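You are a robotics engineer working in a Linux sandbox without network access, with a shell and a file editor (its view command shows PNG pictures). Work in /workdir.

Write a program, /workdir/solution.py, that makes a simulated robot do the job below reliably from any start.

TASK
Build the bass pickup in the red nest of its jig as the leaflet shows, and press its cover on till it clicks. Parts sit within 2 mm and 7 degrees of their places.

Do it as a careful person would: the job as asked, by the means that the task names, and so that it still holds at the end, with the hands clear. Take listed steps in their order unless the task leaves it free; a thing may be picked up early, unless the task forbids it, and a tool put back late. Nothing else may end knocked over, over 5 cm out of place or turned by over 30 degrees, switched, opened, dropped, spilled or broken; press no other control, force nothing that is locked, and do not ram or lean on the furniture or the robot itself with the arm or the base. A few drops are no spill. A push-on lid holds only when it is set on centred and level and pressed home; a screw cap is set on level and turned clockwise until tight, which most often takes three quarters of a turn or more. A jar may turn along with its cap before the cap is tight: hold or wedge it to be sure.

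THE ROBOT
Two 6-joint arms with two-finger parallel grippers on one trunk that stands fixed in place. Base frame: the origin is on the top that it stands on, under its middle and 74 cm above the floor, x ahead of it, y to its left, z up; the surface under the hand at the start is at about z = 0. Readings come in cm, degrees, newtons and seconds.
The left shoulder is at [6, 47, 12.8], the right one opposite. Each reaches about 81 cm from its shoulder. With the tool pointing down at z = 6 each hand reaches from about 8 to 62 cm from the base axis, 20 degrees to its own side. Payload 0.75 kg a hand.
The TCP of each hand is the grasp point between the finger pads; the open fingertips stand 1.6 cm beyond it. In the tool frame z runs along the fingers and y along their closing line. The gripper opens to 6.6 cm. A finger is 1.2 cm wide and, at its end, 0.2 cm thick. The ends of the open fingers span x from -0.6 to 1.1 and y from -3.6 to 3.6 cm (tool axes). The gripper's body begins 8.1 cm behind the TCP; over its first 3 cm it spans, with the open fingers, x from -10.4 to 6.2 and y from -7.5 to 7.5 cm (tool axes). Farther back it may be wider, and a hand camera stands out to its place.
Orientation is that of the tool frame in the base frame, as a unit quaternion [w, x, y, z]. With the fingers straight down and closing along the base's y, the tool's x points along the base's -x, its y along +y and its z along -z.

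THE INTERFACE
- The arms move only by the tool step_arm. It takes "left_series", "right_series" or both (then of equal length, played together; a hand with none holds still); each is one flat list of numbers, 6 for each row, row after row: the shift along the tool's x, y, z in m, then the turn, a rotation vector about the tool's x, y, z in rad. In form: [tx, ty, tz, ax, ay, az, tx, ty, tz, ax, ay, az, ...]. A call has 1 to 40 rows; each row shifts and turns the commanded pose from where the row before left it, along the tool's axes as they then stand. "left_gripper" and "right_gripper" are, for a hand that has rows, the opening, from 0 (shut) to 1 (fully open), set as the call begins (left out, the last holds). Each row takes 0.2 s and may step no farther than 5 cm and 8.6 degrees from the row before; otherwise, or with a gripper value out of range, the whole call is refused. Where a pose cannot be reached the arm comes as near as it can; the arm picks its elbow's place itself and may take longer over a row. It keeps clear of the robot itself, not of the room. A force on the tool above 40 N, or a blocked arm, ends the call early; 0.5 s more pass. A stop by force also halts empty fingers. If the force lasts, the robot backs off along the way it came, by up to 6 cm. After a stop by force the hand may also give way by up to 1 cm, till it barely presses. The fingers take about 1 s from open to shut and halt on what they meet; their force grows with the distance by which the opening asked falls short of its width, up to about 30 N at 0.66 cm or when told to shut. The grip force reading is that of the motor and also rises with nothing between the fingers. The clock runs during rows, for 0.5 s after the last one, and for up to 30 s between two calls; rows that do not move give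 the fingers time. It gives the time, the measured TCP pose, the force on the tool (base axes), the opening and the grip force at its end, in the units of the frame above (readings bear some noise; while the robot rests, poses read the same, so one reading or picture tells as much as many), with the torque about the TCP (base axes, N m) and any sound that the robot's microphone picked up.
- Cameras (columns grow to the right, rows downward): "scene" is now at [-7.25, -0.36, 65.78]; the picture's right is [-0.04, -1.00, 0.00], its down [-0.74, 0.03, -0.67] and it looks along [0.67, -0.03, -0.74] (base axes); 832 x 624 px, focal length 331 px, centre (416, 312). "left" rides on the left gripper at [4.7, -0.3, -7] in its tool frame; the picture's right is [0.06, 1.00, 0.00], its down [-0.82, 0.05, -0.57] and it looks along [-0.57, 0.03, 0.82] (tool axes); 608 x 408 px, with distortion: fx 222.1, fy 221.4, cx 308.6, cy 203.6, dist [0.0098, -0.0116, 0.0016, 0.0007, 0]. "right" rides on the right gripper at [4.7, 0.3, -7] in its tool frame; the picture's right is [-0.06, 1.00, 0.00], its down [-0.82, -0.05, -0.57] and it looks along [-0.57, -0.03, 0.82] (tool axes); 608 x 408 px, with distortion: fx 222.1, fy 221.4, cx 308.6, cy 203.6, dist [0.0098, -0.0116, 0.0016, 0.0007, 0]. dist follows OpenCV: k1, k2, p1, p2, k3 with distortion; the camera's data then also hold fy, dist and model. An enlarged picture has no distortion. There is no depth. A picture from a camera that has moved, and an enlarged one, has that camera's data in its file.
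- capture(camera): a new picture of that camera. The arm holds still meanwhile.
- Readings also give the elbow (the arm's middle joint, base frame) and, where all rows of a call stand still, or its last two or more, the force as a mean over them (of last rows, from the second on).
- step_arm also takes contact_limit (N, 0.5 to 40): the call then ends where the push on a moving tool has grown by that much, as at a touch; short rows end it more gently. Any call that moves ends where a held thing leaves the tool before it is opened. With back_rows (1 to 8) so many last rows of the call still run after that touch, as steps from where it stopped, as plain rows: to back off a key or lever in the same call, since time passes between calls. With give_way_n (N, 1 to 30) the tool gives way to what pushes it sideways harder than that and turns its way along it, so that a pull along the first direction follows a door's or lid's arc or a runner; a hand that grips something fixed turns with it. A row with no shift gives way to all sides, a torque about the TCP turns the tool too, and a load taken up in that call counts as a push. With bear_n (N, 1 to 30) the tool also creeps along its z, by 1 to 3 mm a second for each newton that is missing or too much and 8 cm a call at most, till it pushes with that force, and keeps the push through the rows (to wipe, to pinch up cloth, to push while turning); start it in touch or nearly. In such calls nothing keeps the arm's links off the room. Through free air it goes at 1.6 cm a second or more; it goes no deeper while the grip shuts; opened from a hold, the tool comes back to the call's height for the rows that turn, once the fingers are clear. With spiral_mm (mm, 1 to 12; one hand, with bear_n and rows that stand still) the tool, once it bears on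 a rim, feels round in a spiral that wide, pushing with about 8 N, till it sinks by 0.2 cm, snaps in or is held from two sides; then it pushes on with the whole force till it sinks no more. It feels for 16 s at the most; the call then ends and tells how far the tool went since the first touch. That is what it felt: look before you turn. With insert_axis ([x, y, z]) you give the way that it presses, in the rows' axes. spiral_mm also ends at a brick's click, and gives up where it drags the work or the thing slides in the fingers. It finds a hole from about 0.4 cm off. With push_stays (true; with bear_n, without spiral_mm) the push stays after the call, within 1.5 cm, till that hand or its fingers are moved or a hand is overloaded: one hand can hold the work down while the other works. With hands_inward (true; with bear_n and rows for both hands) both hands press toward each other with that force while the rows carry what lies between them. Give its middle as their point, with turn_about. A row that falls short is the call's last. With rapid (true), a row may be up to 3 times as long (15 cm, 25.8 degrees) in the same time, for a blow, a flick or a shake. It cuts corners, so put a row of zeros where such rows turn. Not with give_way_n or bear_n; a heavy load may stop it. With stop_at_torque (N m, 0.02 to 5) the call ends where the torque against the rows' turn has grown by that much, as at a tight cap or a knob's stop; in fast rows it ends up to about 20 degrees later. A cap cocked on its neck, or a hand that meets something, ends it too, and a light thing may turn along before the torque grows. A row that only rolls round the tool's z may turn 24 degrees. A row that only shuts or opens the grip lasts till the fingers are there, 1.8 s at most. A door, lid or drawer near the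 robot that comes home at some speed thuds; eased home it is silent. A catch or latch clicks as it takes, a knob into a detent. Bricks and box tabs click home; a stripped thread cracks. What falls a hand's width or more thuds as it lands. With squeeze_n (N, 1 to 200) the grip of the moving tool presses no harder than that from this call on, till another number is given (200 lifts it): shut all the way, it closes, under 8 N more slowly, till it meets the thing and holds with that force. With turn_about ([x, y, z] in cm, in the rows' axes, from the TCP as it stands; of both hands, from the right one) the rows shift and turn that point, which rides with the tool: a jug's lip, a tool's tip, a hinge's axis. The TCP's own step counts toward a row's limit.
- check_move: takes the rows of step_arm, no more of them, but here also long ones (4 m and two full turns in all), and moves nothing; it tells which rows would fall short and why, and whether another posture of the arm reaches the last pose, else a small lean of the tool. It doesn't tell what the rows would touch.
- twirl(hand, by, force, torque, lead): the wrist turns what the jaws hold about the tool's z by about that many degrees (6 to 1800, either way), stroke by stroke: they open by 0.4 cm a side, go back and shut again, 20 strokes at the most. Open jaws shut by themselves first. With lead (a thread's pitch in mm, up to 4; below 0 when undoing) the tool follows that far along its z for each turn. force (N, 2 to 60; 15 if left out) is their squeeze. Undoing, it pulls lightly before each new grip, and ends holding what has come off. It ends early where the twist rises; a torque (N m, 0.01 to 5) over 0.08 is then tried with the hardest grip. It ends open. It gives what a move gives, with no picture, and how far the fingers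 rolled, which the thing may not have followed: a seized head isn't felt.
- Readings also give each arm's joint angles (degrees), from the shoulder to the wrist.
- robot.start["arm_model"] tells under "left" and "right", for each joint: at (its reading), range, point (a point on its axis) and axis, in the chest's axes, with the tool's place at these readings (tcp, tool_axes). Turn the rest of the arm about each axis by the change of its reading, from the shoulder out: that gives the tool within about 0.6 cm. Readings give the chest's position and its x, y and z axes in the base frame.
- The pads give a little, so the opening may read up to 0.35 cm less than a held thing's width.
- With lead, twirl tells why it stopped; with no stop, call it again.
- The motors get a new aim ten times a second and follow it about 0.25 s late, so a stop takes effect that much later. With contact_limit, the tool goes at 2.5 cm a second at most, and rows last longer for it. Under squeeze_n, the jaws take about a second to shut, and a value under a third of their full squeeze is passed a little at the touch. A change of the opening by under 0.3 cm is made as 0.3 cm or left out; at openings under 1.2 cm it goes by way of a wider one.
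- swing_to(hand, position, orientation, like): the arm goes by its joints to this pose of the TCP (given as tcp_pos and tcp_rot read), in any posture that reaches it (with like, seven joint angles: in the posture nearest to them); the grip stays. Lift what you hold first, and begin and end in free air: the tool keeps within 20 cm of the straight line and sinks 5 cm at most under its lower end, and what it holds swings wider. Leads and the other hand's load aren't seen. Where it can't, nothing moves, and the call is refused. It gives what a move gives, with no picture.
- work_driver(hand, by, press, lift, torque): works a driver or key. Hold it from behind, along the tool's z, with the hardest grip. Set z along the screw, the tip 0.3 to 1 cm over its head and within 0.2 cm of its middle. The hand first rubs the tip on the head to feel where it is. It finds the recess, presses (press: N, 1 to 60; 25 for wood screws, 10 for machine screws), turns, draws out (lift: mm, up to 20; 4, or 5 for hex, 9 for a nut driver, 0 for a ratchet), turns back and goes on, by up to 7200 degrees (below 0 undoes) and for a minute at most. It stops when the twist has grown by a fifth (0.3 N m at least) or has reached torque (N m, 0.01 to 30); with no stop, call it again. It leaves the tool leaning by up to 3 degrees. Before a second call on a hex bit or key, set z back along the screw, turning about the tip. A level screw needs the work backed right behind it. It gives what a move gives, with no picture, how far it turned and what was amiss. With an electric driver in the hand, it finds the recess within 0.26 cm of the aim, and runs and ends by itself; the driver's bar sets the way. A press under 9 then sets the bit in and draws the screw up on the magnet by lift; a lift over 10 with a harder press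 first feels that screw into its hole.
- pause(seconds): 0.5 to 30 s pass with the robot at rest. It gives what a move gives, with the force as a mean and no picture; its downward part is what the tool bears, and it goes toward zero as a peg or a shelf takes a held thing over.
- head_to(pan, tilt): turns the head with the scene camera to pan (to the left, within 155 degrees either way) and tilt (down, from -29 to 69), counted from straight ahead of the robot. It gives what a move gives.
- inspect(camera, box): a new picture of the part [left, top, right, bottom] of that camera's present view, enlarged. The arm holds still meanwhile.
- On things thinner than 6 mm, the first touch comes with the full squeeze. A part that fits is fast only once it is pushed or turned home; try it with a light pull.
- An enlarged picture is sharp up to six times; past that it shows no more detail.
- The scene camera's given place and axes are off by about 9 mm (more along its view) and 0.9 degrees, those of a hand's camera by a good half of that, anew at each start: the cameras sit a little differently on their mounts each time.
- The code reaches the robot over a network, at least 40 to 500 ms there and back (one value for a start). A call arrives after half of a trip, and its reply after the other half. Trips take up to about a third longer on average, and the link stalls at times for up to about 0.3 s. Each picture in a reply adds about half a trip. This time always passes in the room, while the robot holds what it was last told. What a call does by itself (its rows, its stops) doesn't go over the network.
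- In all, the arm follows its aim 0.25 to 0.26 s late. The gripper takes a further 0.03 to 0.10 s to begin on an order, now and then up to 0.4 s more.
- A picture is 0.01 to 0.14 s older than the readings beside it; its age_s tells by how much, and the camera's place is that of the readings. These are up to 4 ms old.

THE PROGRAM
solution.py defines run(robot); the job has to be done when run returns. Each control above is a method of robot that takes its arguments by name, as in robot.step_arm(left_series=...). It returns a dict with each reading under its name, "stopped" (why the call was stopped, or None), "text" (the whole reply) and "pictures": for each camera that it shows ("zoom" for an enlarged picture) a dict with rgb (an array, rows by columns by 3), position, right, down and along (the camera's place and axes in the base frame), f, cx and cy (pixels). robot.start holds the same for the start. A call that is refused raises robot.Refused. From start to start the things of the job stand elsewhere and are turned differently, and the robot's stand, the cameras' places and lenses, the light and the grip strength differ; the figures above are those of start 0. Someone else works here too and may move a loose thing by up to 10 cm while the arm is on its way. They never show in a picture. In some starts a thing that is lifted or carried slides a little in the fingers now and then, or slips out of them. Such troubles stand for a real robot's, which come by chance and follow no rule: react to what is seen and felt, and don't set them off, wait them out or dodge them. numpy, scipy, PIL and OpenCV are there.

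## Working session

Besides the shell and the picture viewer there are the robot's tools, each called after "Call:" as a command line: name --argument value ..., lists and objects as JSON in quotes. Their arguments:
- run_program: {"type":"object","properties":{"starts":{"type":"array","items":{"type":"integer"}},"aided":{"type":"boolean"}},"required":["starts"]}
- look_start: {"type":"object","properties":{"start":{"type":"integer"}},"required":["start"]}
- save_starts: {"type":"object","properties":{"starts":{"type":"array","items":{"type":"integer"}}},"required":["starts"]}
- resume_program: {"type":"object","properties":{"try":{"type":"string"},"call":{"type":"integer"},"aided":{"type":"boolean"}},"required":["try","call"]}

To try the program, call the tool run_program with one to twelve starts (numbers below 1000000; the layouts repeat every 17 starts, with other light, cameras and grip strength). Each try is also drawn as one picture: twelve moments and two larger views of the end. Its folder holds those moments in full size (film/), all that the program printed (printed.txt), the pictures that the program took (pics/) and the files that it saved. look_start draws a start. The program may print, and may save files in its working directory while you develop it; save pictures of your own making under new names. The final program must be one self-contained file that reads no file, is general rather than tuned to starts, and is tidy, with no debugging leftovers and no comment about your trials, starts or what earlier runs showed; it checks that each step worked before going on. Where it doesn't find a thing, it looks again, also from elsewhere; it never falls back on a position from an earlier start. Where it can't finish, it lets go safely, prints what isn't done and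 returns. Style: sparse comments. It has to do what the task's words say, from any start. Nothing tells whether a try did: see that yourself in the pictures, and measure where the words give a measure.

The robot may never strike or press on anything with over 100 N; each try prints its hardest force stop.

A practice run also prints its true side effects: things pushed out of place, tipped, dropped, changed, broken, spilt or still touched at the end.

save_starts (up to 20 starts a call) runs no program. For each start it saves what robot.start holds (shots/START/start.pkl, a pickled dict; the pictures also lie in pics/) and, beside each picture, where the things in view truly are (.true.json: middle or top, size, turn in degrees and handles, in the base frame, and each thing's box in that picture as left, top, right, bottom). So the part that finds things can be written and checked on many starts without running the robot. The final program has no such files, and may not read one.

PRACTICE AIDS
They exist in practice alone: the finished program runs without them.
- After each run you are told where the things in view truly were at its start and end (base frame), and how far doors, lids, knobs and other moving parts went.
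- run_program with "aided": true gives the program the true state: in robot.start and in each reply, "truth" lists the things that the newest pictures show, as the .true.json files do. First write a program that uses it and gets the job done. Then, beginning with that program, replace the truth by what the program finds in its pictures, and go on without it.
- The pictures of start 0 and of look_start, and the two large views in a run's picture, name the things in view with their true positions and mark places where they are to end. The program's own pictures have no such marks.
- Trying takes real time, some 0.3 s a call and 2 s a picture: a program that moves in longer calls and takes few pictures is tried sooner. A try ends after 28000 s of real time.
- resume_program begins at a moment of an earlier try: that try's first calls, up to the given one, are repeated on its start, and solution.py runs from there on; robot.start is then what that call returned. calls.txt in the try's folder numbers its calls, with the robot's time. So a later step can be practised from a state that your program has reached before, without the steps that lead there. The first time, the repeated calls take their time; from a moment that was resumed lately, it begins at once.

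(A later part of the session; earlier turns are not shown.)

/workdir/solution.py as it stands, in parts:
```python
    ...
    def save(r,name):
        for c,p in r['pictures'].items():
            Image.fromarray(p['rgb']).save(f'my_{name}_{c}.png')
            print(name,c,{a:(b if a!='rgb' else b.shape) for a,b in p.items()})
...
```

View /workdir/runs/002_start0/my_leaf_zoom.png

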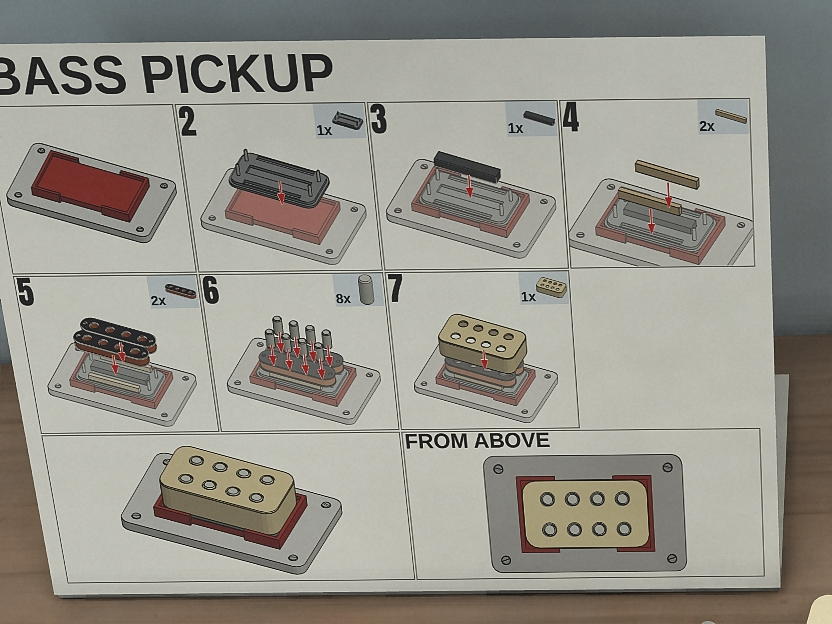

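View /workdir/runs/002_start0/my_leaf1_zoom.png

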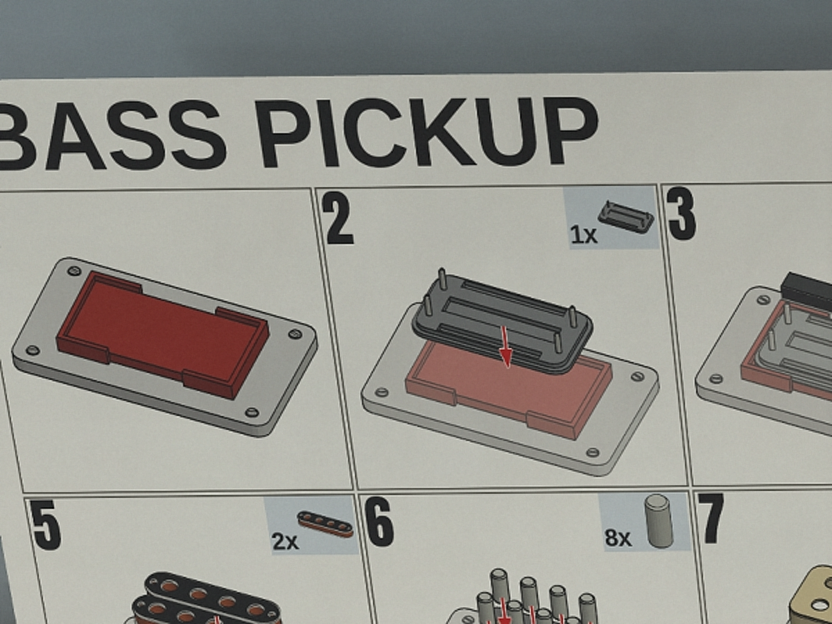

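View /workdir/runs/002_start0/my_leaf2_zoom.png

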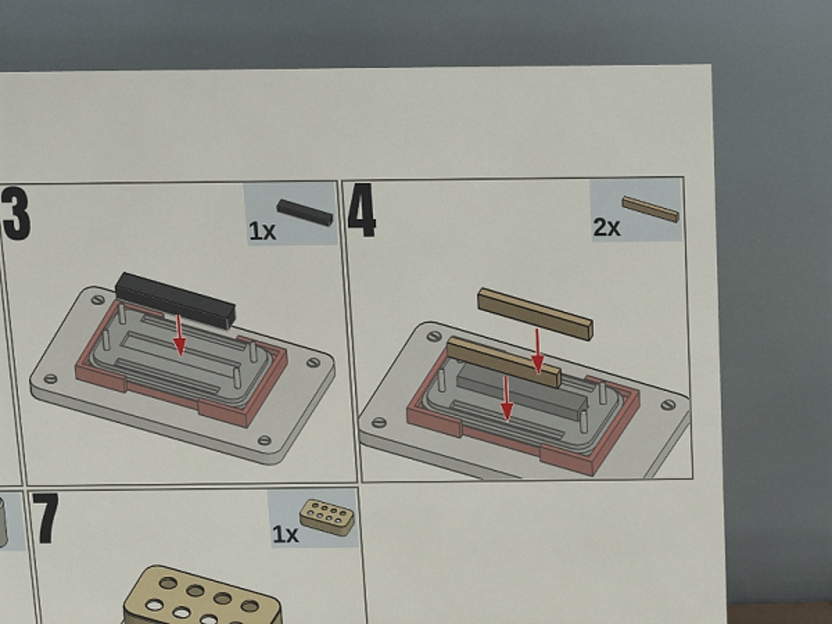

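View /workdir/runs/002_start0/my_jig_zoom.png

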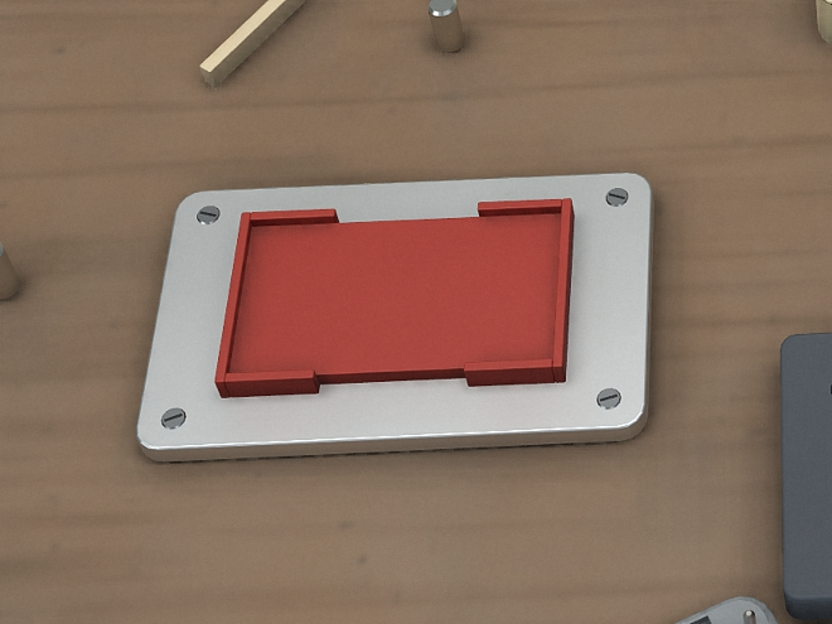

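View /workdir/runs/002_start0/my_base_zoom.png

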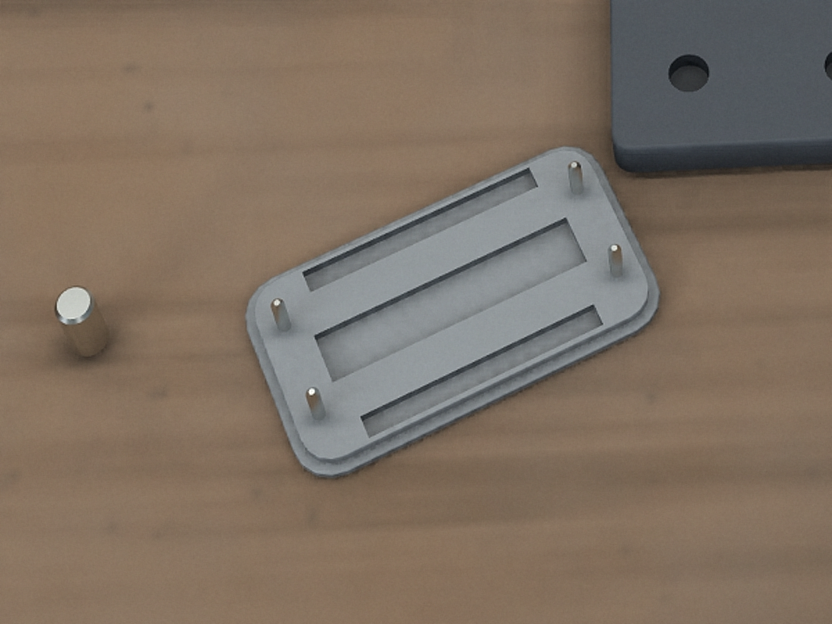

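View /workdir/runs/002_start0/my_cover_zoom.png

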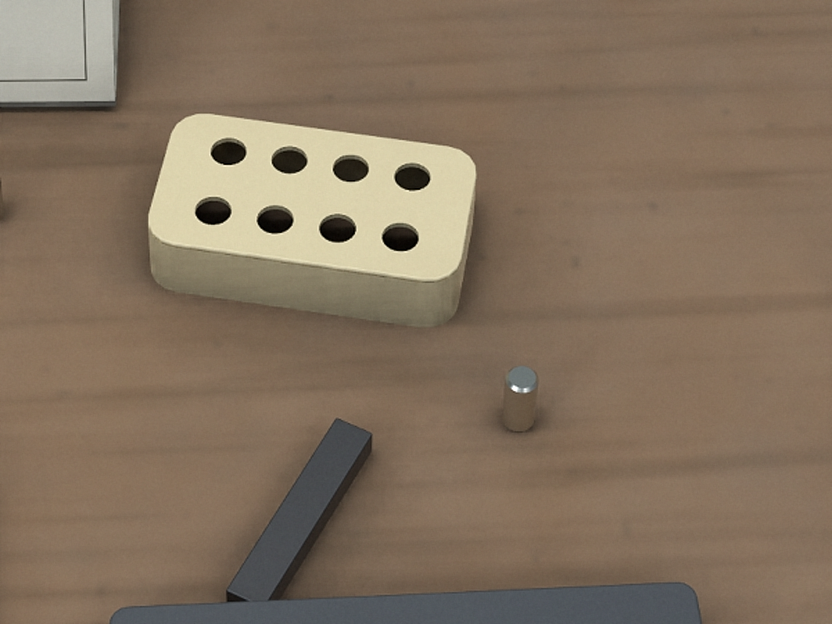

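View /workdir/runs/002_start0/my_coil_zoom.png

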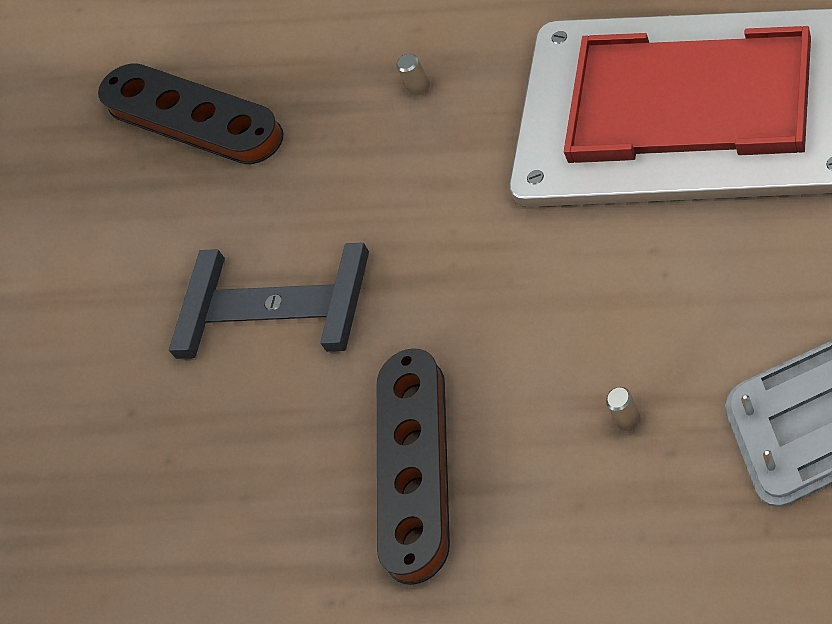

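View /workdir/runs/002_start0/film.png

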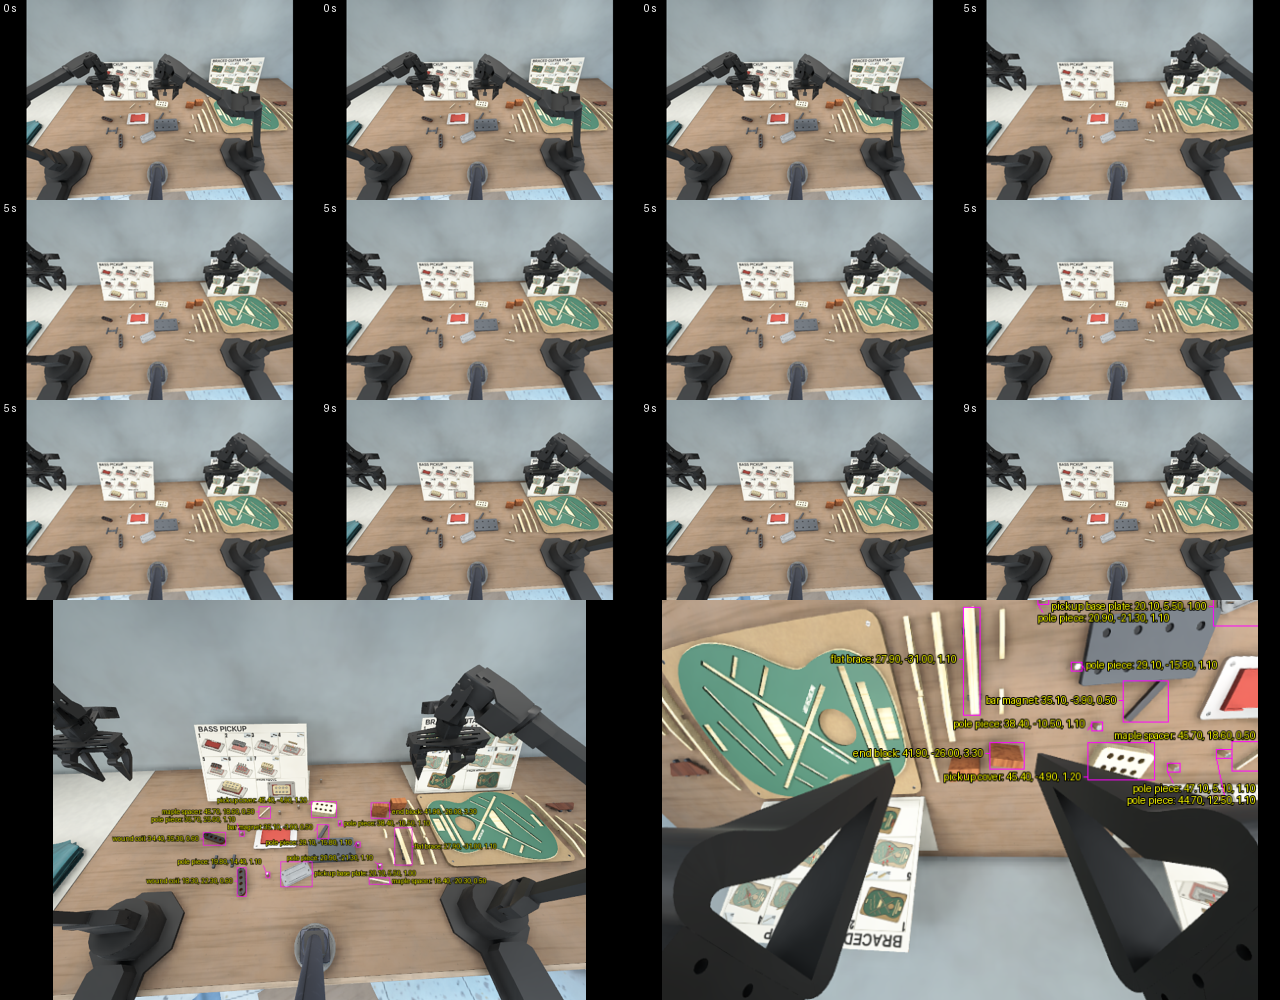

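```bash
cd /workdir; cat > tl.py <<'EOF'
import json,pickle,numpy as np
from PIL import Image
for s in range(17):
    d=pickle.load(open(f'shots/{s}/start.pkl','rb'))
    th={}
    for c in ['scene','left','right']:
        for t in json.load(open(f'shots/{s}/pics/000_{c}.true.json'))['things']:
            th[(t['name'],tuple(t['centre']))]=t
    print('---',s,d['left_tcp_pos'],d['right_tcp_pos'],d['head pan, tilt'],d['pictures']['scene']['position'],d['pictures']['scene']['f'],d['pictures']['left']['f'],d['pictures']['right']['f'], d['arm_model']['left']['point'][0],d['chest position'])
    for k in sorted(th): t=th[k]; print('  ',t['name'],t['centre'],t['size'],t['yaw'],t['tilt'],t['foot_top_z'])
EOF
python3 tl.py > tl.txt; head -75 tl.txt; grep -e '---' tl.txt
```

```text
--- 0 [34.15, 24.26, 25.89] [28.39, -5.75, 26.99] [-2.4, 47.7] [-7.25 -0.36 65.78] 330.8 222.1 222.1 [6.0, 47.0, -4.8] [-0.0, 0.0, 12.8]
   bar magnet [35.1, -3.9, 0.5] [6.6, 1.2, 0.9] -31.0 0 [0.0, 0.9]
   leaflet [61.7, 21.7, 13.3] [42.0, 19.3, 26.5] -92.0 0 [0.0, 26.5]
   maple spacer [16.4, -20.3, 0.5] [6.0, 0.5, 0.9] 75.0 0 [0.0, 0.9]
   maple spacer [45.7, 18.6, 0.5] [6.0, 0.5, 0.9] 144.0 0 [0.0, 0.9]
   pickup base plate [20.1, 5.5, 1.0] [9.5, 5.3, 1.9] -66.0 0 [0.0, 1.9]
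   pickup cover [45.4, -4.9, 1.2] [9.5, 5.3, 2.3] -103.0 0 [0.0, 2.3]
   pole piece [19.8, 14.4, 1.1] [1.0, 0.9, 2.1] 159.0 0 [0.0, 2.1]
   pole piece [20.9, -21.3, 1.1] [1.0, 0.9, 2.1] 67.0 0 [0.0, 2.1]
   pole piece [29.1, -15.8, 1.1] [1.0, 0.9, 2.1] -160.0 0 [0.0, 2.1]
   pole piece [35.7, 25.6, 1.1] [1.0, 0.9, 2.1] -94.0 0 [0.0, 2.1]
   pole piece [38.4, -10.5, 1.1] [1.0, 0.9, 2.1] -39.0 0 [0.0, 2.1]
   pole piece [44.7, 12.5, 1.1] [1.0, 0.9, 2.1] -43.0 0 [0.0, 2.1]
   pole piece [47.1, 5.1, 1.1] [1.0, 0.9, 2.1] -54.0 0 [0.0, 2.1]
   pole piece [62.0, -4.6, 1.1] [1.0, 0.9, 2.1] 9.0 0 [0.0, 2.1]
   wound coil [18.3, 22.3, 0.6] [8.8, 2.3, 1.2] -168.0 0 [0.0, 1.2]
   wound coil [34.4, 35.3, 0.6] [8.8, 2.3, 1.2] -112.0 0 [0.0, 1.2]
--- 1 [33.48, 11.7, 24.27] [37.28, -18.99, 21.38] [0.2, 55.5] [-8.120e+00  2.000e-02  6.464e+01] 386.5 222.1 222.1 [6.0, 47.0, -4.8] [-0.01, 0.01, 12.81]
   bar magnet [37.4, 12.6, 0.5] [6.6, 1.2, 0.9] 142.0 0 [0.0, 0.9]
   end block [41.9, -41.0, 3.3] [1.5, 5.6, 6.6] -10.0 0 [0.0, 6.6]
   maple spacer [14.4, -9.5, 0.5] [6.0, 0.5, 0.9] -34.0 0 [0.0, 0.9]
   maple spacer [36.6, -26.0, 0.5] [6.0, 0.5, 0.9] -18.0 0 [0.0, 0.9]
   pickup base plate [39.4, 7.3, 1.8] [9.5, 5.3, 1.9] 140.0 10 [-0.1, 3.6]
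   pickup cover [45.7, -14.2, 1.2] [9.5, 5.3, 2.3] -90.0 0 [0.0, 2.3]
   pole piece [15.2, -0.4, 1.1] [1.0, 0.9, 2.1] 10.0 0 [0.0, 2.1]
   pole piece [16.2, -15.6, 1.1] [1.0, 0.9, 2.1] -89.0 0 [0.0, 2.1]
   pole piece [22.4, 4.2, 1.1] [1.0, 0.9, 2.1] -27.0 0 [0.0, 2.1]
   pole piece [23.5, -10.5, 1.1] [1.0, 0.9, 2.1] 57.0 0 [0.0, 2.1]
   pole piece [29.6, -34.5, 1.1] [1.0, 0.9, 2.1] 98.0 0 [0.0, 2.1]
   pole piece [30.2, -13.0, 1.1] [1.0, 0.9, 2.1] -99.0 0 [0.0, 2.1]
   pole piece [45.3, -3.4, 1.1] [1.0, 0.9, 2.1] 73.0 0 [0.0, 2.1]
   pole piece [48.0, -21.6, 1.1] [1.0, 0.9, 2.1] -85.0 0 [0.0, 2.1]
   wound coil [8.4, 0.7, 0.6] [8.8, 2.3, 1.2] -80.0 0 [0.0, 1.2]
   wound coil [34.0, 25.8, 0.6] [8.8, 2.3, 1.2] 65.0 0 [0.0, 1.2]
--- 2 [37.65, 18.19, 21.36] [31.68, -16.03, 21.41] [-10.5, 60.1] [-8.82 -1.34 64.04] 403.8 222.1 222.1 [6.0, 47.0, -4.8] [-0.0, 0.01, 12.8]
   bar magnet [23.2, 9.9, 0.5] [6.6, 1.2, 0.9] 123.0 0 [0.0, 0.9]
   end block [41.9, -36.0, 3.3] [1.5, 5.6, 6.6] -10.0 0 [0.0, 6.6]
   maple spacer [21.8, 0.1, 0.5] [6.0, 0.5, 0.9] -72.0 0 [0.0, 0.9]
   maple spacer [22.6, -14.0, 0.5] [6.0, 0.5, 0.9] 88.0 0 [0.0, 0.9]
   pickup base plate [20.3, 20.9, 1.4] [9.5, 5.3, 1.9] -108.0 10 [0.0, 2.8]
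   pickup cover [41.5, -16.8, 1.2] [9.5, 5.3, 2.3] -58.0 0 [0.0, 2.3]
   pole piece [14.4, -7.0, 1.1] [1.0, 0.9, 2.1] -171.0 0 [0.0, 2.1]
   pole piece [17.1, -21.5, 1.1] [1.0, 0.9, 2.1] -153.0 0 [0.0, 2.1]
   pole piece [19.5, -9.8, 1.1] [1.0, 0.9, 2.1] -169.0 0 [0.0, 2.1]
   pole piece [29.5, -29.2, 1.1] [1.0, 0.9, 2.1] 117.0 0 [0.0, 2.1]
   pole piece [31.1, -7.7, 1.1] [1.0, 0.9, 2.1] 170.0 0 [0.0, 2.1]
   pole piece [36.3, 13.4, 1.1] [1.0, 0.9, 2.1] -15.0 0 [0.0, 2.1]
   pole piece [37.3, -9.4, 1.1] [1.0, 0.9, 2.1] 175.0 0 [0.0, 2.1]
   pole piece [37.6, 3.7, 1.9] [1.0, 0.9, 2.1] 65.0 0 [0.8, 2.9]
   wound coil [33.3, 23.5, 0.6] [8.8, 2.3, 1.2] 159.0 0 [0.0, 1.2]
   wound coil [44.6, 4.1, 0.6] [8.8, 2.3, 1.2] 128.0 0 [0.0, 1.2]
--- 3 [33.08, 12.74, 21.41] [39.71, -27.39, 24.13] [-10.2, 57.8] [-8.52 -1.35 64.34] 406.7 222.1 222.1 [6.0, 47.0, -4.8] [-0.0, -0.01, 12.8]
   bar magnet [26.8, -0.5, 0.5] [6.6, 1.2, 0.9] -95.0 0 [0.0, 0.9]
   end block [41.9, -36.0, 3.3] [1.5, 5.6, 6.6] -10.0 0 [0.0, 6.6]
   maple spacer [21.5, 2.9, 0.5] [6.0, 0.5, 0.9] -78.0 0 [0.0, 0.9]
   maple spacer [42.7, -0.9, 0.5] [6.0, 0.5, 0.9] 52.0 0 [0.0, 0.9]
   pickup base plate [9.7, 18.2, 1.0] [9.5, 5.3, 1.9] -102.0 0 [0.0, 1.9]
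   pickup cover [46.6, -18.2, 1.2] [9.5, 5.3, 2.3] -86.0 0 [0.0, 2.3]
   pole piece [11.0, -5.5, 1.1] [1.0, 0.9, 2.1] -82.0 0 [0.0, 2.1]
   pole piece [17.6, -24.2, 1.1] [1.0, 0.9, 2.1] 8.0 0 [0.0, 2.1]
   pole piece [20.5, -7.1, 1.1] [1.0, 0.9, 2.1] 138.0 0 [0.0, 2.1]
   pole piece [34.5, -16.3, 1.1] [1.0, 0.9, 2.1] -126.0 0 [0.0, 2.1]
   pole piece [37.0, -25.0, 1.1] [1.0, 0.9, 2.1] -157.0 0 [0.0, 2.1]
   pole piece [37.3, -15.5, 1.1] [1.0, 0.9, 2.1] -34.0 0 [0.0, 2.1]
   pole piece [40.9, -8.8, 1.1] [1.0, 0.9, 2.1] 117.0 0 [0.0, 2.1]
   pole piece [45.7, -8.9, 1.1] [1.0, 0.9, 2.1] 147.0 0 [0.0, 2.1]
   wound coil [14.9, 1.6, 0.6] [8.8, 2.3, 1.2] 56.0 0 [0.0, 1.2]
   wound coil [32.8, 23.9, 0.6] [8.8, 2.3, 1.2] 55.0 0 [0.0, 1.2]
--- 4 [41.63, 29.31, 21.42] [34.31, -8.46, 21.29] [14.1, 51.9] [-7.95  2.01 65.14] 432.3 222.1 222.1 [6.0, 47.0, -4.8] [-0.03, 0.01, 12.8]
   bar magnet [14.2, 16.5, 0.5] [6.6, 1.2, 0.9] -84.0 0 [0.0, 0.9]
   leaflet [58.9, 21.1, 13.3] [42.0, 19.3, 26.5] -92.0 0 [0.0, 26.5]
   maple spacer [36.3, -16.6, 0.5] [6.0, 0.5, 0.9] 82.0 0 [0.0, 0.9]
   maple spacer [37.9, 23.4, 0.5] [6.0, 0.5, 0.9] 23.0 0 [0.0, 0.9]
   pickup base plate [23.5, 19.0, 1.0] [9.5, 5.3, 1.9] -1.0 0 [0.0, 1.9]
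   pickup cover [18.7, 5.5, 1.2] [9.5, 5.3, 2.3] -180.0 0 [0.0, 2.3]
--- 0 [34.15, 24.26, 25.89] [28.39, -5.75, 26.99] [-2.4, 47.7] [-7.25 -0.36 65.78] 330.8 222.1 222.1 [6.0, 47.0, -4.8] [-0.0, 0.0, 12.8]
--- 1 [33.48, 11.7, 24.27] [37.28, -18.99, 21.38] [0.2, 55.5] [-8.120e+00  2.000e-02  6.464e+01] 386.5 222.1 222.1 [6.0, 47.0, -4.8] [-0.01, 0.01, 12.81]
--- 2 [37.65, 18.19, 21.36] [31.68, -16.03, 21.41] [-10.5, 60.1] [-8.82 -1.34 64.04] 403.8 222.1 222.1 [6.0, 47.0, -4.8] [-0.0, 0.01, 12.8]
--- 3 [33.08, 12.74, 21.41] [39.71, -27.39, 24.13] [-10.2, 57.8] [-8.52 -1.35 64.34] 406.7 222.1 222.1 [6.0, 47.0, -4.8] [-0.0, -0.01, 12.8]
--- 4 [41.63, 29.31, 21.42] [34.31, -8.46, 21.29] [14.1, 51.9] [-7.95  2.01 65.14] 432.3 222.1 222.1 [6.0, 47.0, -4.8] [-0.03, 0.01, 12.8]
--- 5 [30.01, 32.94, 33.13] [39.62, -47.04, 20.45] [-5.0, 63.4] [-9.19 -0.59 63.63] 424.7 222.1 222.1 [6.0, 47.0, -4.8] [-0.0, 0.0, 12.82]
--- 6 [34.5, 23.76, 23.86] [26.97, -10.74, 26.72] [-2.1, 61.0] [-8.84 -0.27 63.92] 356.9 222.1 222.1 [6.0, 47.0, -4.8] [0.0, -0.0, 12.79]
--- 7 [34.89, 23.12, 24.45] [35.21, -3.67, 21.13] [8.0, 58.3] [-8.55  1.05 64.26] 324.9 222.1 222.1 [6.0, 47.0, -4.8] [0.0, -0.01, 12.81]
--- 8 [29.1, 20.27, 29.32] [28.46, -5.61, 26.65] [19.8, 60.6] [-8.96  2.53 63.52] 405.6 222.1 222.1 [6.0, 47.0, -4.8] [-0.0, 0.0, 12.81]
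--- 9 [34.51, 8.03, 21.27] [29.76, -19.23, 29.34] [-5.0, 55.2] [-8.01 -0.7  64.55] 375.2 222.1 222.1 [6.0, 47.0, -4.8] [0.0, -0.0, 12.81]
--- 10 [32.57, 14.05, 27.12] [39.09, -25.13, 21.36] [4.3, 64.5] [-9.34  0.5  63.5 ] 381.5 222.1 222.1 [6.0, 47.0, -4.8] [0.01, -0.0, 12.79]
--- 11 [31.99, 15.29, 23.6] [33.58, -11.21, 21.28] [-0.6, 58.5] [-8.5  -0.08 64.24] 358.3 222.1 222.1 [6.0, 47.0, -4.8] [-0.0, -0.0, 12.8]
--- 12 [41.75, 29.82, 21.45] [34.46, -8.18, 21.22] [-1.4, 55.5] [-8.12 -0.2  64.64] 395.7 222.1 222.1 [6.0, 47.0, -4.8] [-0.0, 0.02, 12.78]
--- 13 [27.2, 22.73, 33.05] [34.86, -6.28, 21.2] [16.8, 68.8] [-10.21   1.75  63.03] 336.1 222.1 222.1 [6.0, 47.0, -4.8] [-0.0, 0.01, 12.8]
--- 14 [30.56, 17.99, 24.17] [28.83, -2.91, 21.21] [2.1, 57.4] [-8.35  0.28 64.39] 421.2 222.1 222.1 [6.0, 47.0, -4.8] [-0.0, -0.01, 12.8]
--- 15 [31.34, 16.61, 28.11] [31.39, -16.51, 26.09] [-1.6, 63.1] [-9.12 -0.2  63.66] 403.1 222.1 222.1 [6.0, 47.0, -4.8] [0.02, -0.02, 12.81]
--- 16 [37.98, 34.95, 26.1] [35.37, -2.9, 21.46] [10.8, 55.8] [-8.29  1.47 64.6 ] 417.3 222.1 222.1 [6.0, 47.0, -4.8] [0.01, 0.01, 12.81]
```

```bash
cd /workdir; mkdir -p v; python3 -c "
from PIL import Image
for k in range(3):
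    W=Image.new('RGB',(832*2,400*3))
    for i in range(6):
        s=k*6+i
        if s>16: break
        W.paste(Image.open(f'shots/{s}/pics/000_scene.png').crop((0,150,832,550)),((i%2)*832,(i//2)*400))
    W.save(f'v/m{k}.png')
"
```

```text
(no output)
```

View /workdir/v/m0.png

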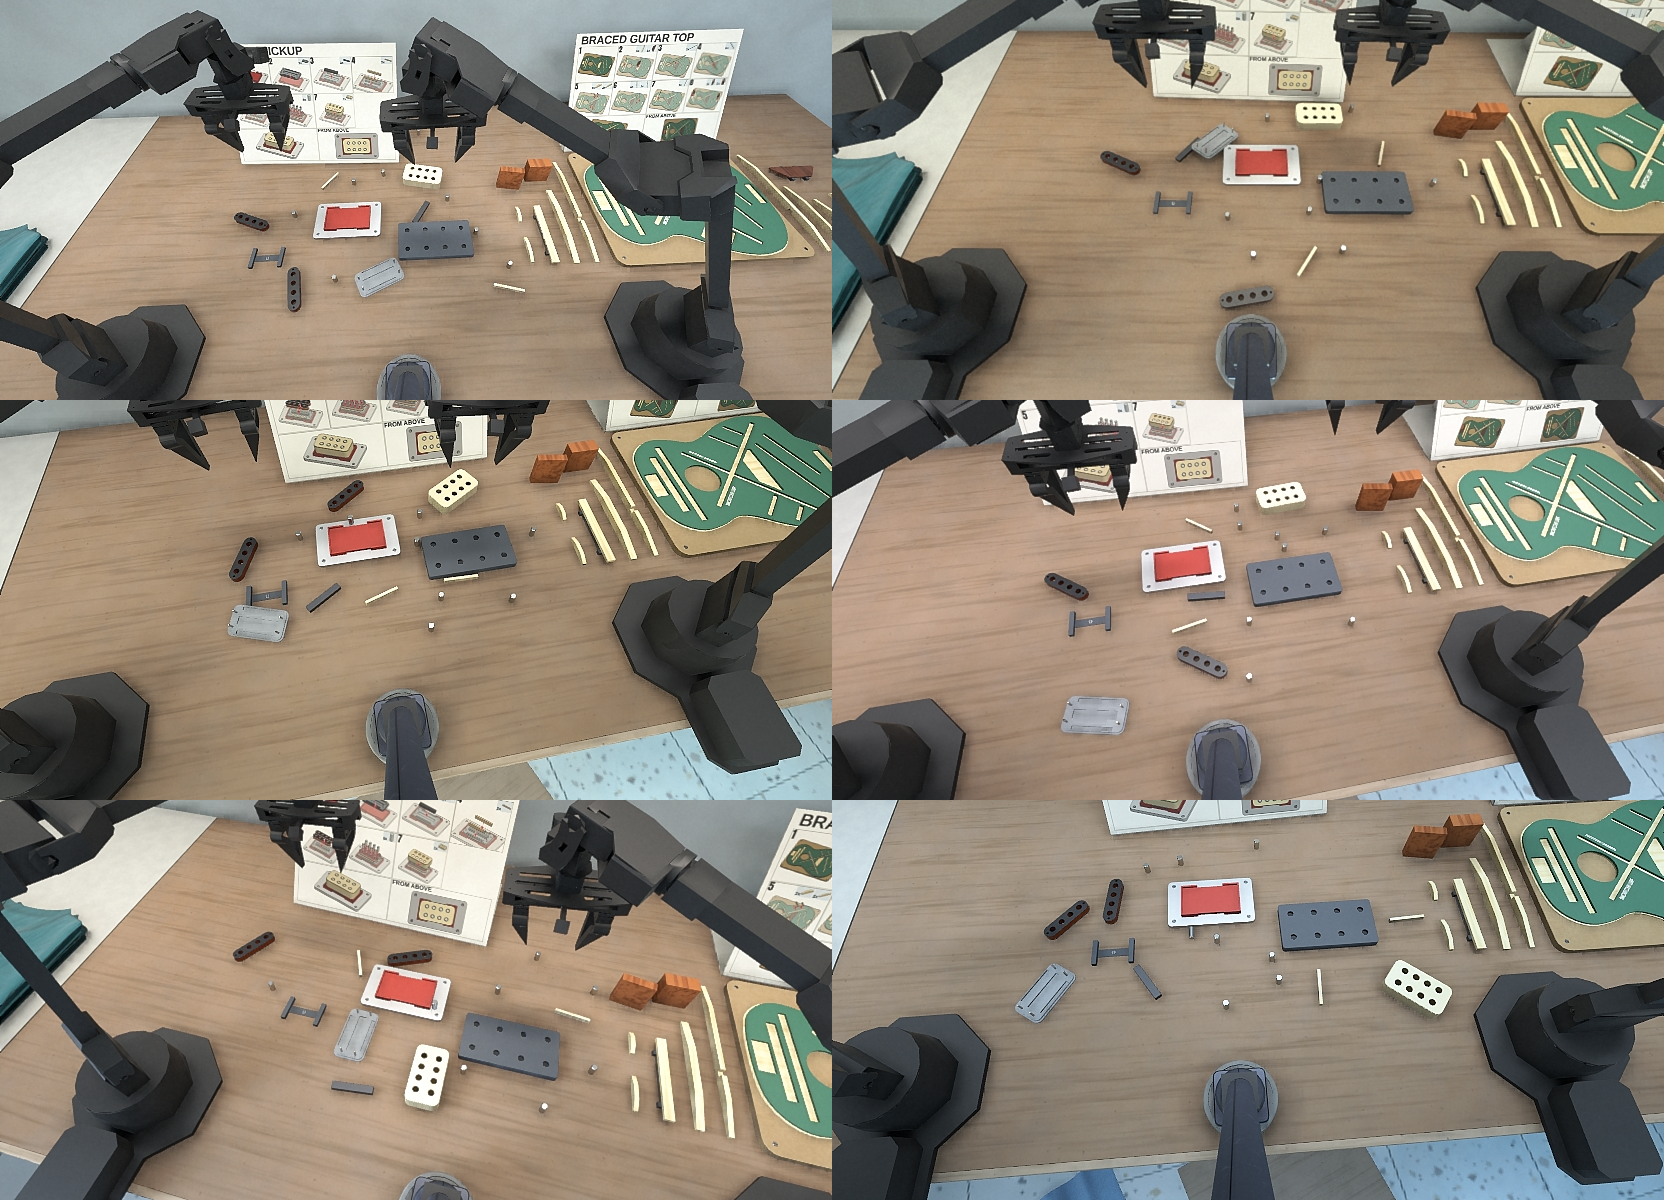

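View /workdir/v/m1.png

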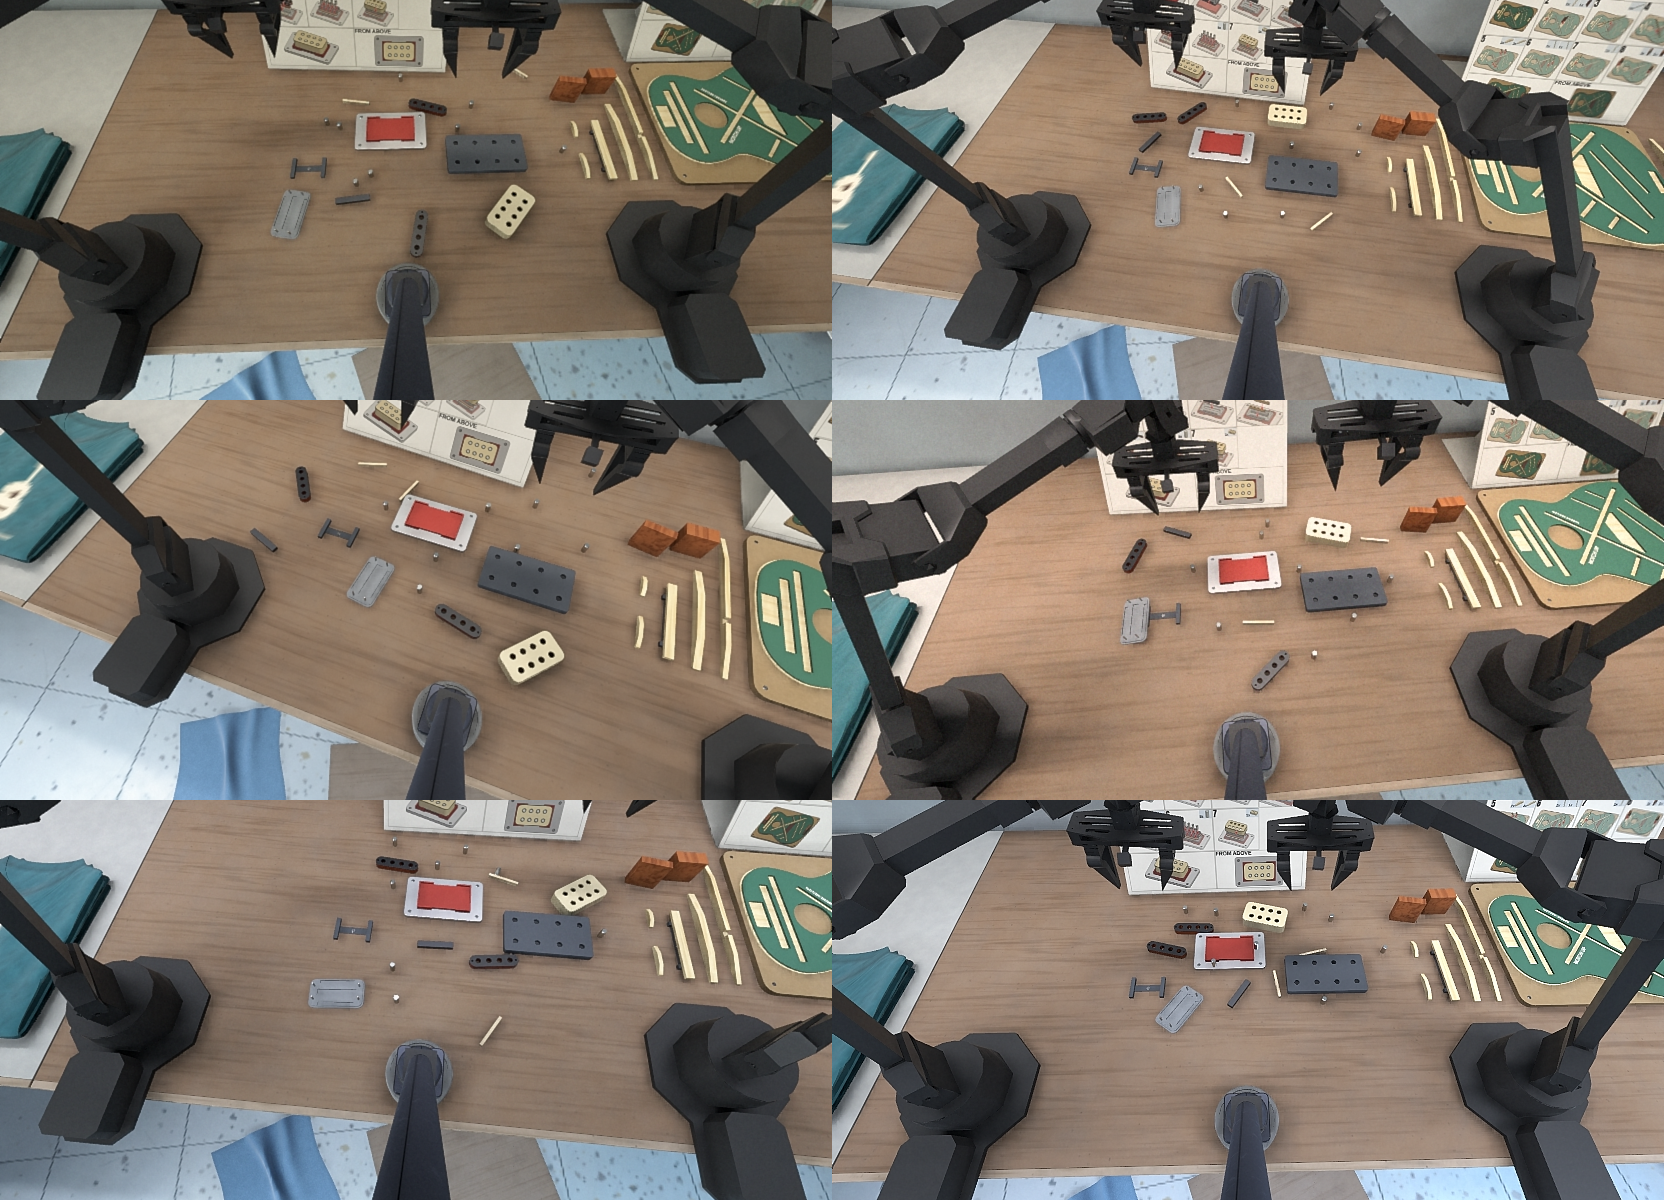

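View /workdir/v/m2.png

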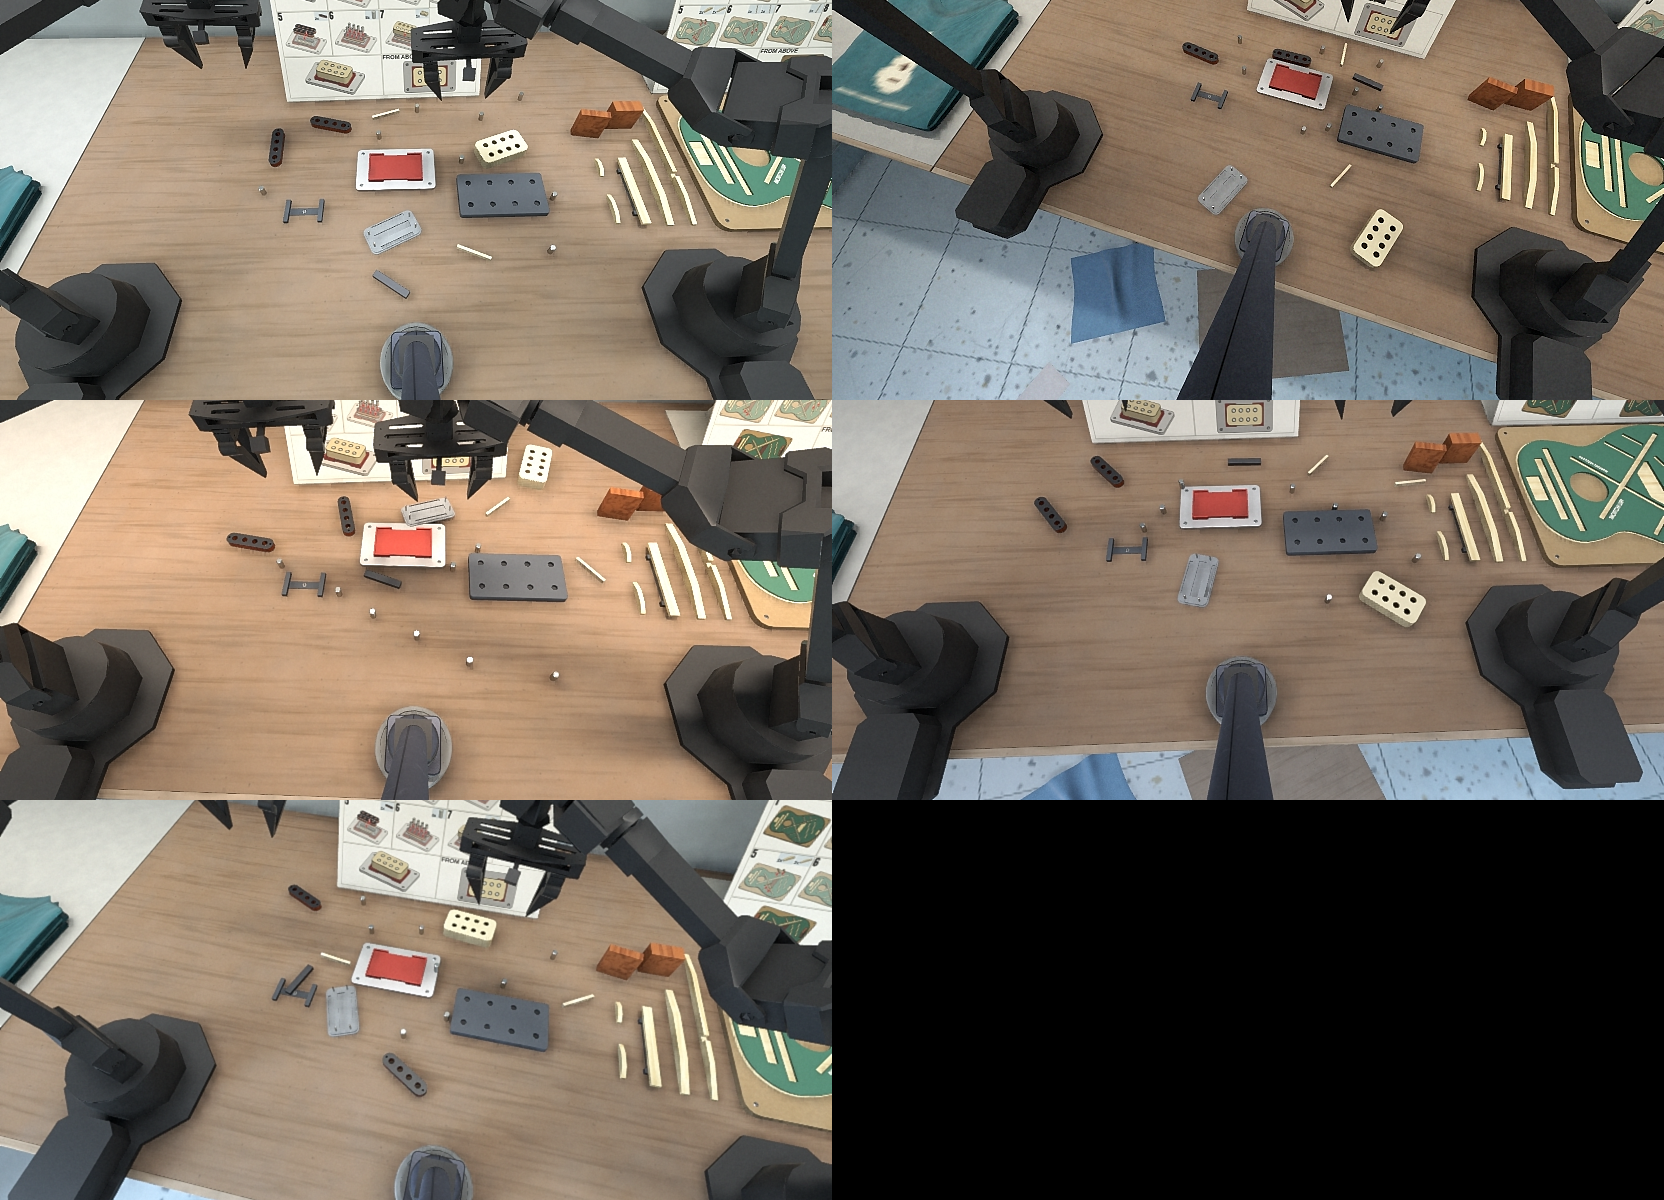

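```bash
cd /workdir; python3 - <<'EOF'
import json,pickle,numpy as np
for s in range(17):
    th={}
    for c in ['scene','left','right']:
        for t in json.load(open(f'shots/{s}/pics/000_{c}.true.json'))['things']:
            th[(t['name'],tuple(t['centre']))]=t
    out=[]
    ab={'bar magnet':'M','maple spacer':'S','pickup base plate':'B','pickup cover':'V','pole piece':'p','wound coil':'C','leaflet':'L'}
    for k in sorted(th):
        t=th[k]
        c=t['centre']
        e=''
        if t['tilt']!=0 or abs(t['foot_top_z'][0])>0.05: e=f"!!tilt{t['tilt']} z{t['foot_top_z']}"
        out.append(f"{ab.get(t['name'],t['name'])}({c[0]:.0f},{c[1]:.0f}){e}")
    print(s,' '.join(out))
EOF
```

```text
0 M(35,-4) L(62,22) S(16,-20) S(46,19) B(20,6) V(45,-5) p(20,14) p(21,-21) p(29,-16) p(36,26) p(38,-10) p(45,12) p(47,5) p(62,-5) C(18,22) C(34,35)
1 M(37,13) end block(42,-41) S(14,-10) S(37,-26) B(39,7)!!tilt10 z[-0.1, 3.6] V(46,-14) p(15,-0) p(16,-16) p(22,4) p(24,-10) p(30,-34) p(30,-13) p(45,-3) p(48,-22) C(8,1) C(34,26)
2 M(23,10) end block(42,-36) S(22,0) S(23,-14) B(20,21)!!tilt10 z[0.0, 2.8] V(42,-17) p(14,-7) p(17,-22) p(20,-10) p(30,-29) p(31,-8) p(36,13) p(37,-9) p(38,4)!!tilt0 z[0.8, 2.9] C(33,24) C(45,4)
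3 M(27,-0) end block(42,-36) S(22,3) S(43,-1) B(10,18) V(47,-18) p(11,-6) p(18,-24) p(20,-7) p(34,-16) p(37,-25) p(37,-16) p(41,-9) p(46,-9) C(15,2) C(33,24)
4 M(14,16) L(59,21) S(36,-17) S(38,23) B(24,19) V(19,6) p(18,-13) p(21,0) p(26,-20) p(29,37) p(32,7)!!tilt0 z[0.8, 2.9] p(38,-3) p(42,-20) p(48,-10) C(37,45) C(42,14)
5 M(20,14) S(16,-14) S(28,-30) neck block(44,-44) B(19,30) V(15,-28) p(14,1) p(18,-7) p(22,-6) p(26,2) p(28,6)!!tilt90 z[-0.2, 1.1] p(42,14) p(43,8) p(46,-6) C(32,28) C(35,20)
6 M(18,10) L(61,11) S(42,11) S(50,-27) B(16,22) V(15,-20) p(22,10) p(23,7) p(28,-33) p(34,-11) p(35,14) p(36,17) p(40,-15) p(48,1) C(11,-2) C(40,-5)
7 M(32,31) end block(42,-26) L(60,15) S(17,-11) S(23,8) B(17,22) V(44,-2) p(16,9) p(17,-3) p(21,16) p(35,-19) p(36,-4) p(43,-20) p(49,-13) C(40,33) C(43,22)
8 M(19,42) long finger brace(24,-26) S(39,20) S(44,30) B(18,20) V(14,-10) p(19,11) p(26,10) p(33,-3) p(34,23) p(38,-15) p(40,4) p(44,-5) p(56,-14) C(16,3) C(34,41)
9 M(46,12) L(62,7) S(22,-4) S(39,-31) B(25,20)!!tilt10 z[0.0, 2.8] V(42,-21) p(14,-13) p(21,-22) p(22,4) p(29,-32) p(33,-14) p(35,8) p(43,-7) p(46,-8) C(12,-5) C(40,21)
10 M(24,-1) end block(42,-41) S(8,-11) S(40,-14) B(13,15) V(37,-28) p(12,5) p(18,6) p(29,-32) p(36,8) p(42,-12)!!tilt90 z[-0.2, 1.1] p(42,-0) p(46,-6) p(47,9) C(21,-12) C(41,8)
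11 M(24,1) end block(42,-36) S(26,-6) S(33,-15) B(21,13) V(42,-5) p(21,-15) p(30,6)!!tilt0 z[0.8, 2.9] p(33,-30) p(34,-3)!!tilt0 z[0.8, 2.9] p(42,-20) p(44,6) p(45,13) p(45,-14) C(34,16) C(40,11)
12 M(12,4) L(62,6) S(17,-10) S(48,5) B(21,4) V(38,-18) p(17,-23) p(27,-26) p(29,28) p(36,-10) p(42,6) p(46,-15) p(49,-2) p(52,-24) C(40,27) C(45,16)
13 M(39,-12) L(59,-2) S(16,-11) S(45,-5) B(7,10) V(6,-19) p(23,-2) p(26,-6) p(33,-15) p(33,14) p(36,-10) p(41,18) p(44,-1) p(44,-14) C(35,25) C(40,5)
14 M(27,6) L(59,5) S(30,-29) S(43,-14) B(42,-1)!!tilt7 z[0.0, 2.8] V(53,-22) p(11,-20) p(12,-8) p(16,0) p(20,7) p(24,13) p(29,24) p(29,-6) p(33,-10) C(34,30) C(40,14)
15 M(44,-2) end block(42,-36) S(38,-34) S(43,-16) B(19,7) V(14,-25) p(15,-15) p(22,-31) p(29,17) p(30,-27) p(33,-18) p(33,14) p(37,-11) p(38,10)!!tilt0 z[0.8, 2.9] C(33,34) C(43,25)
16 M(28,30)!!tilt2 z[0.0, 1.1] end block(42,-26) S(34,25) S(34,-20) B(24,20) V(46,1) p(21,9) p(26,2) p(35,-6) p(35,6)!!tilt0 z[0.8, 2.9] p(42,20) p(43,-15) p(44,10) p(48,24) C(15,7) C(47,36)
```

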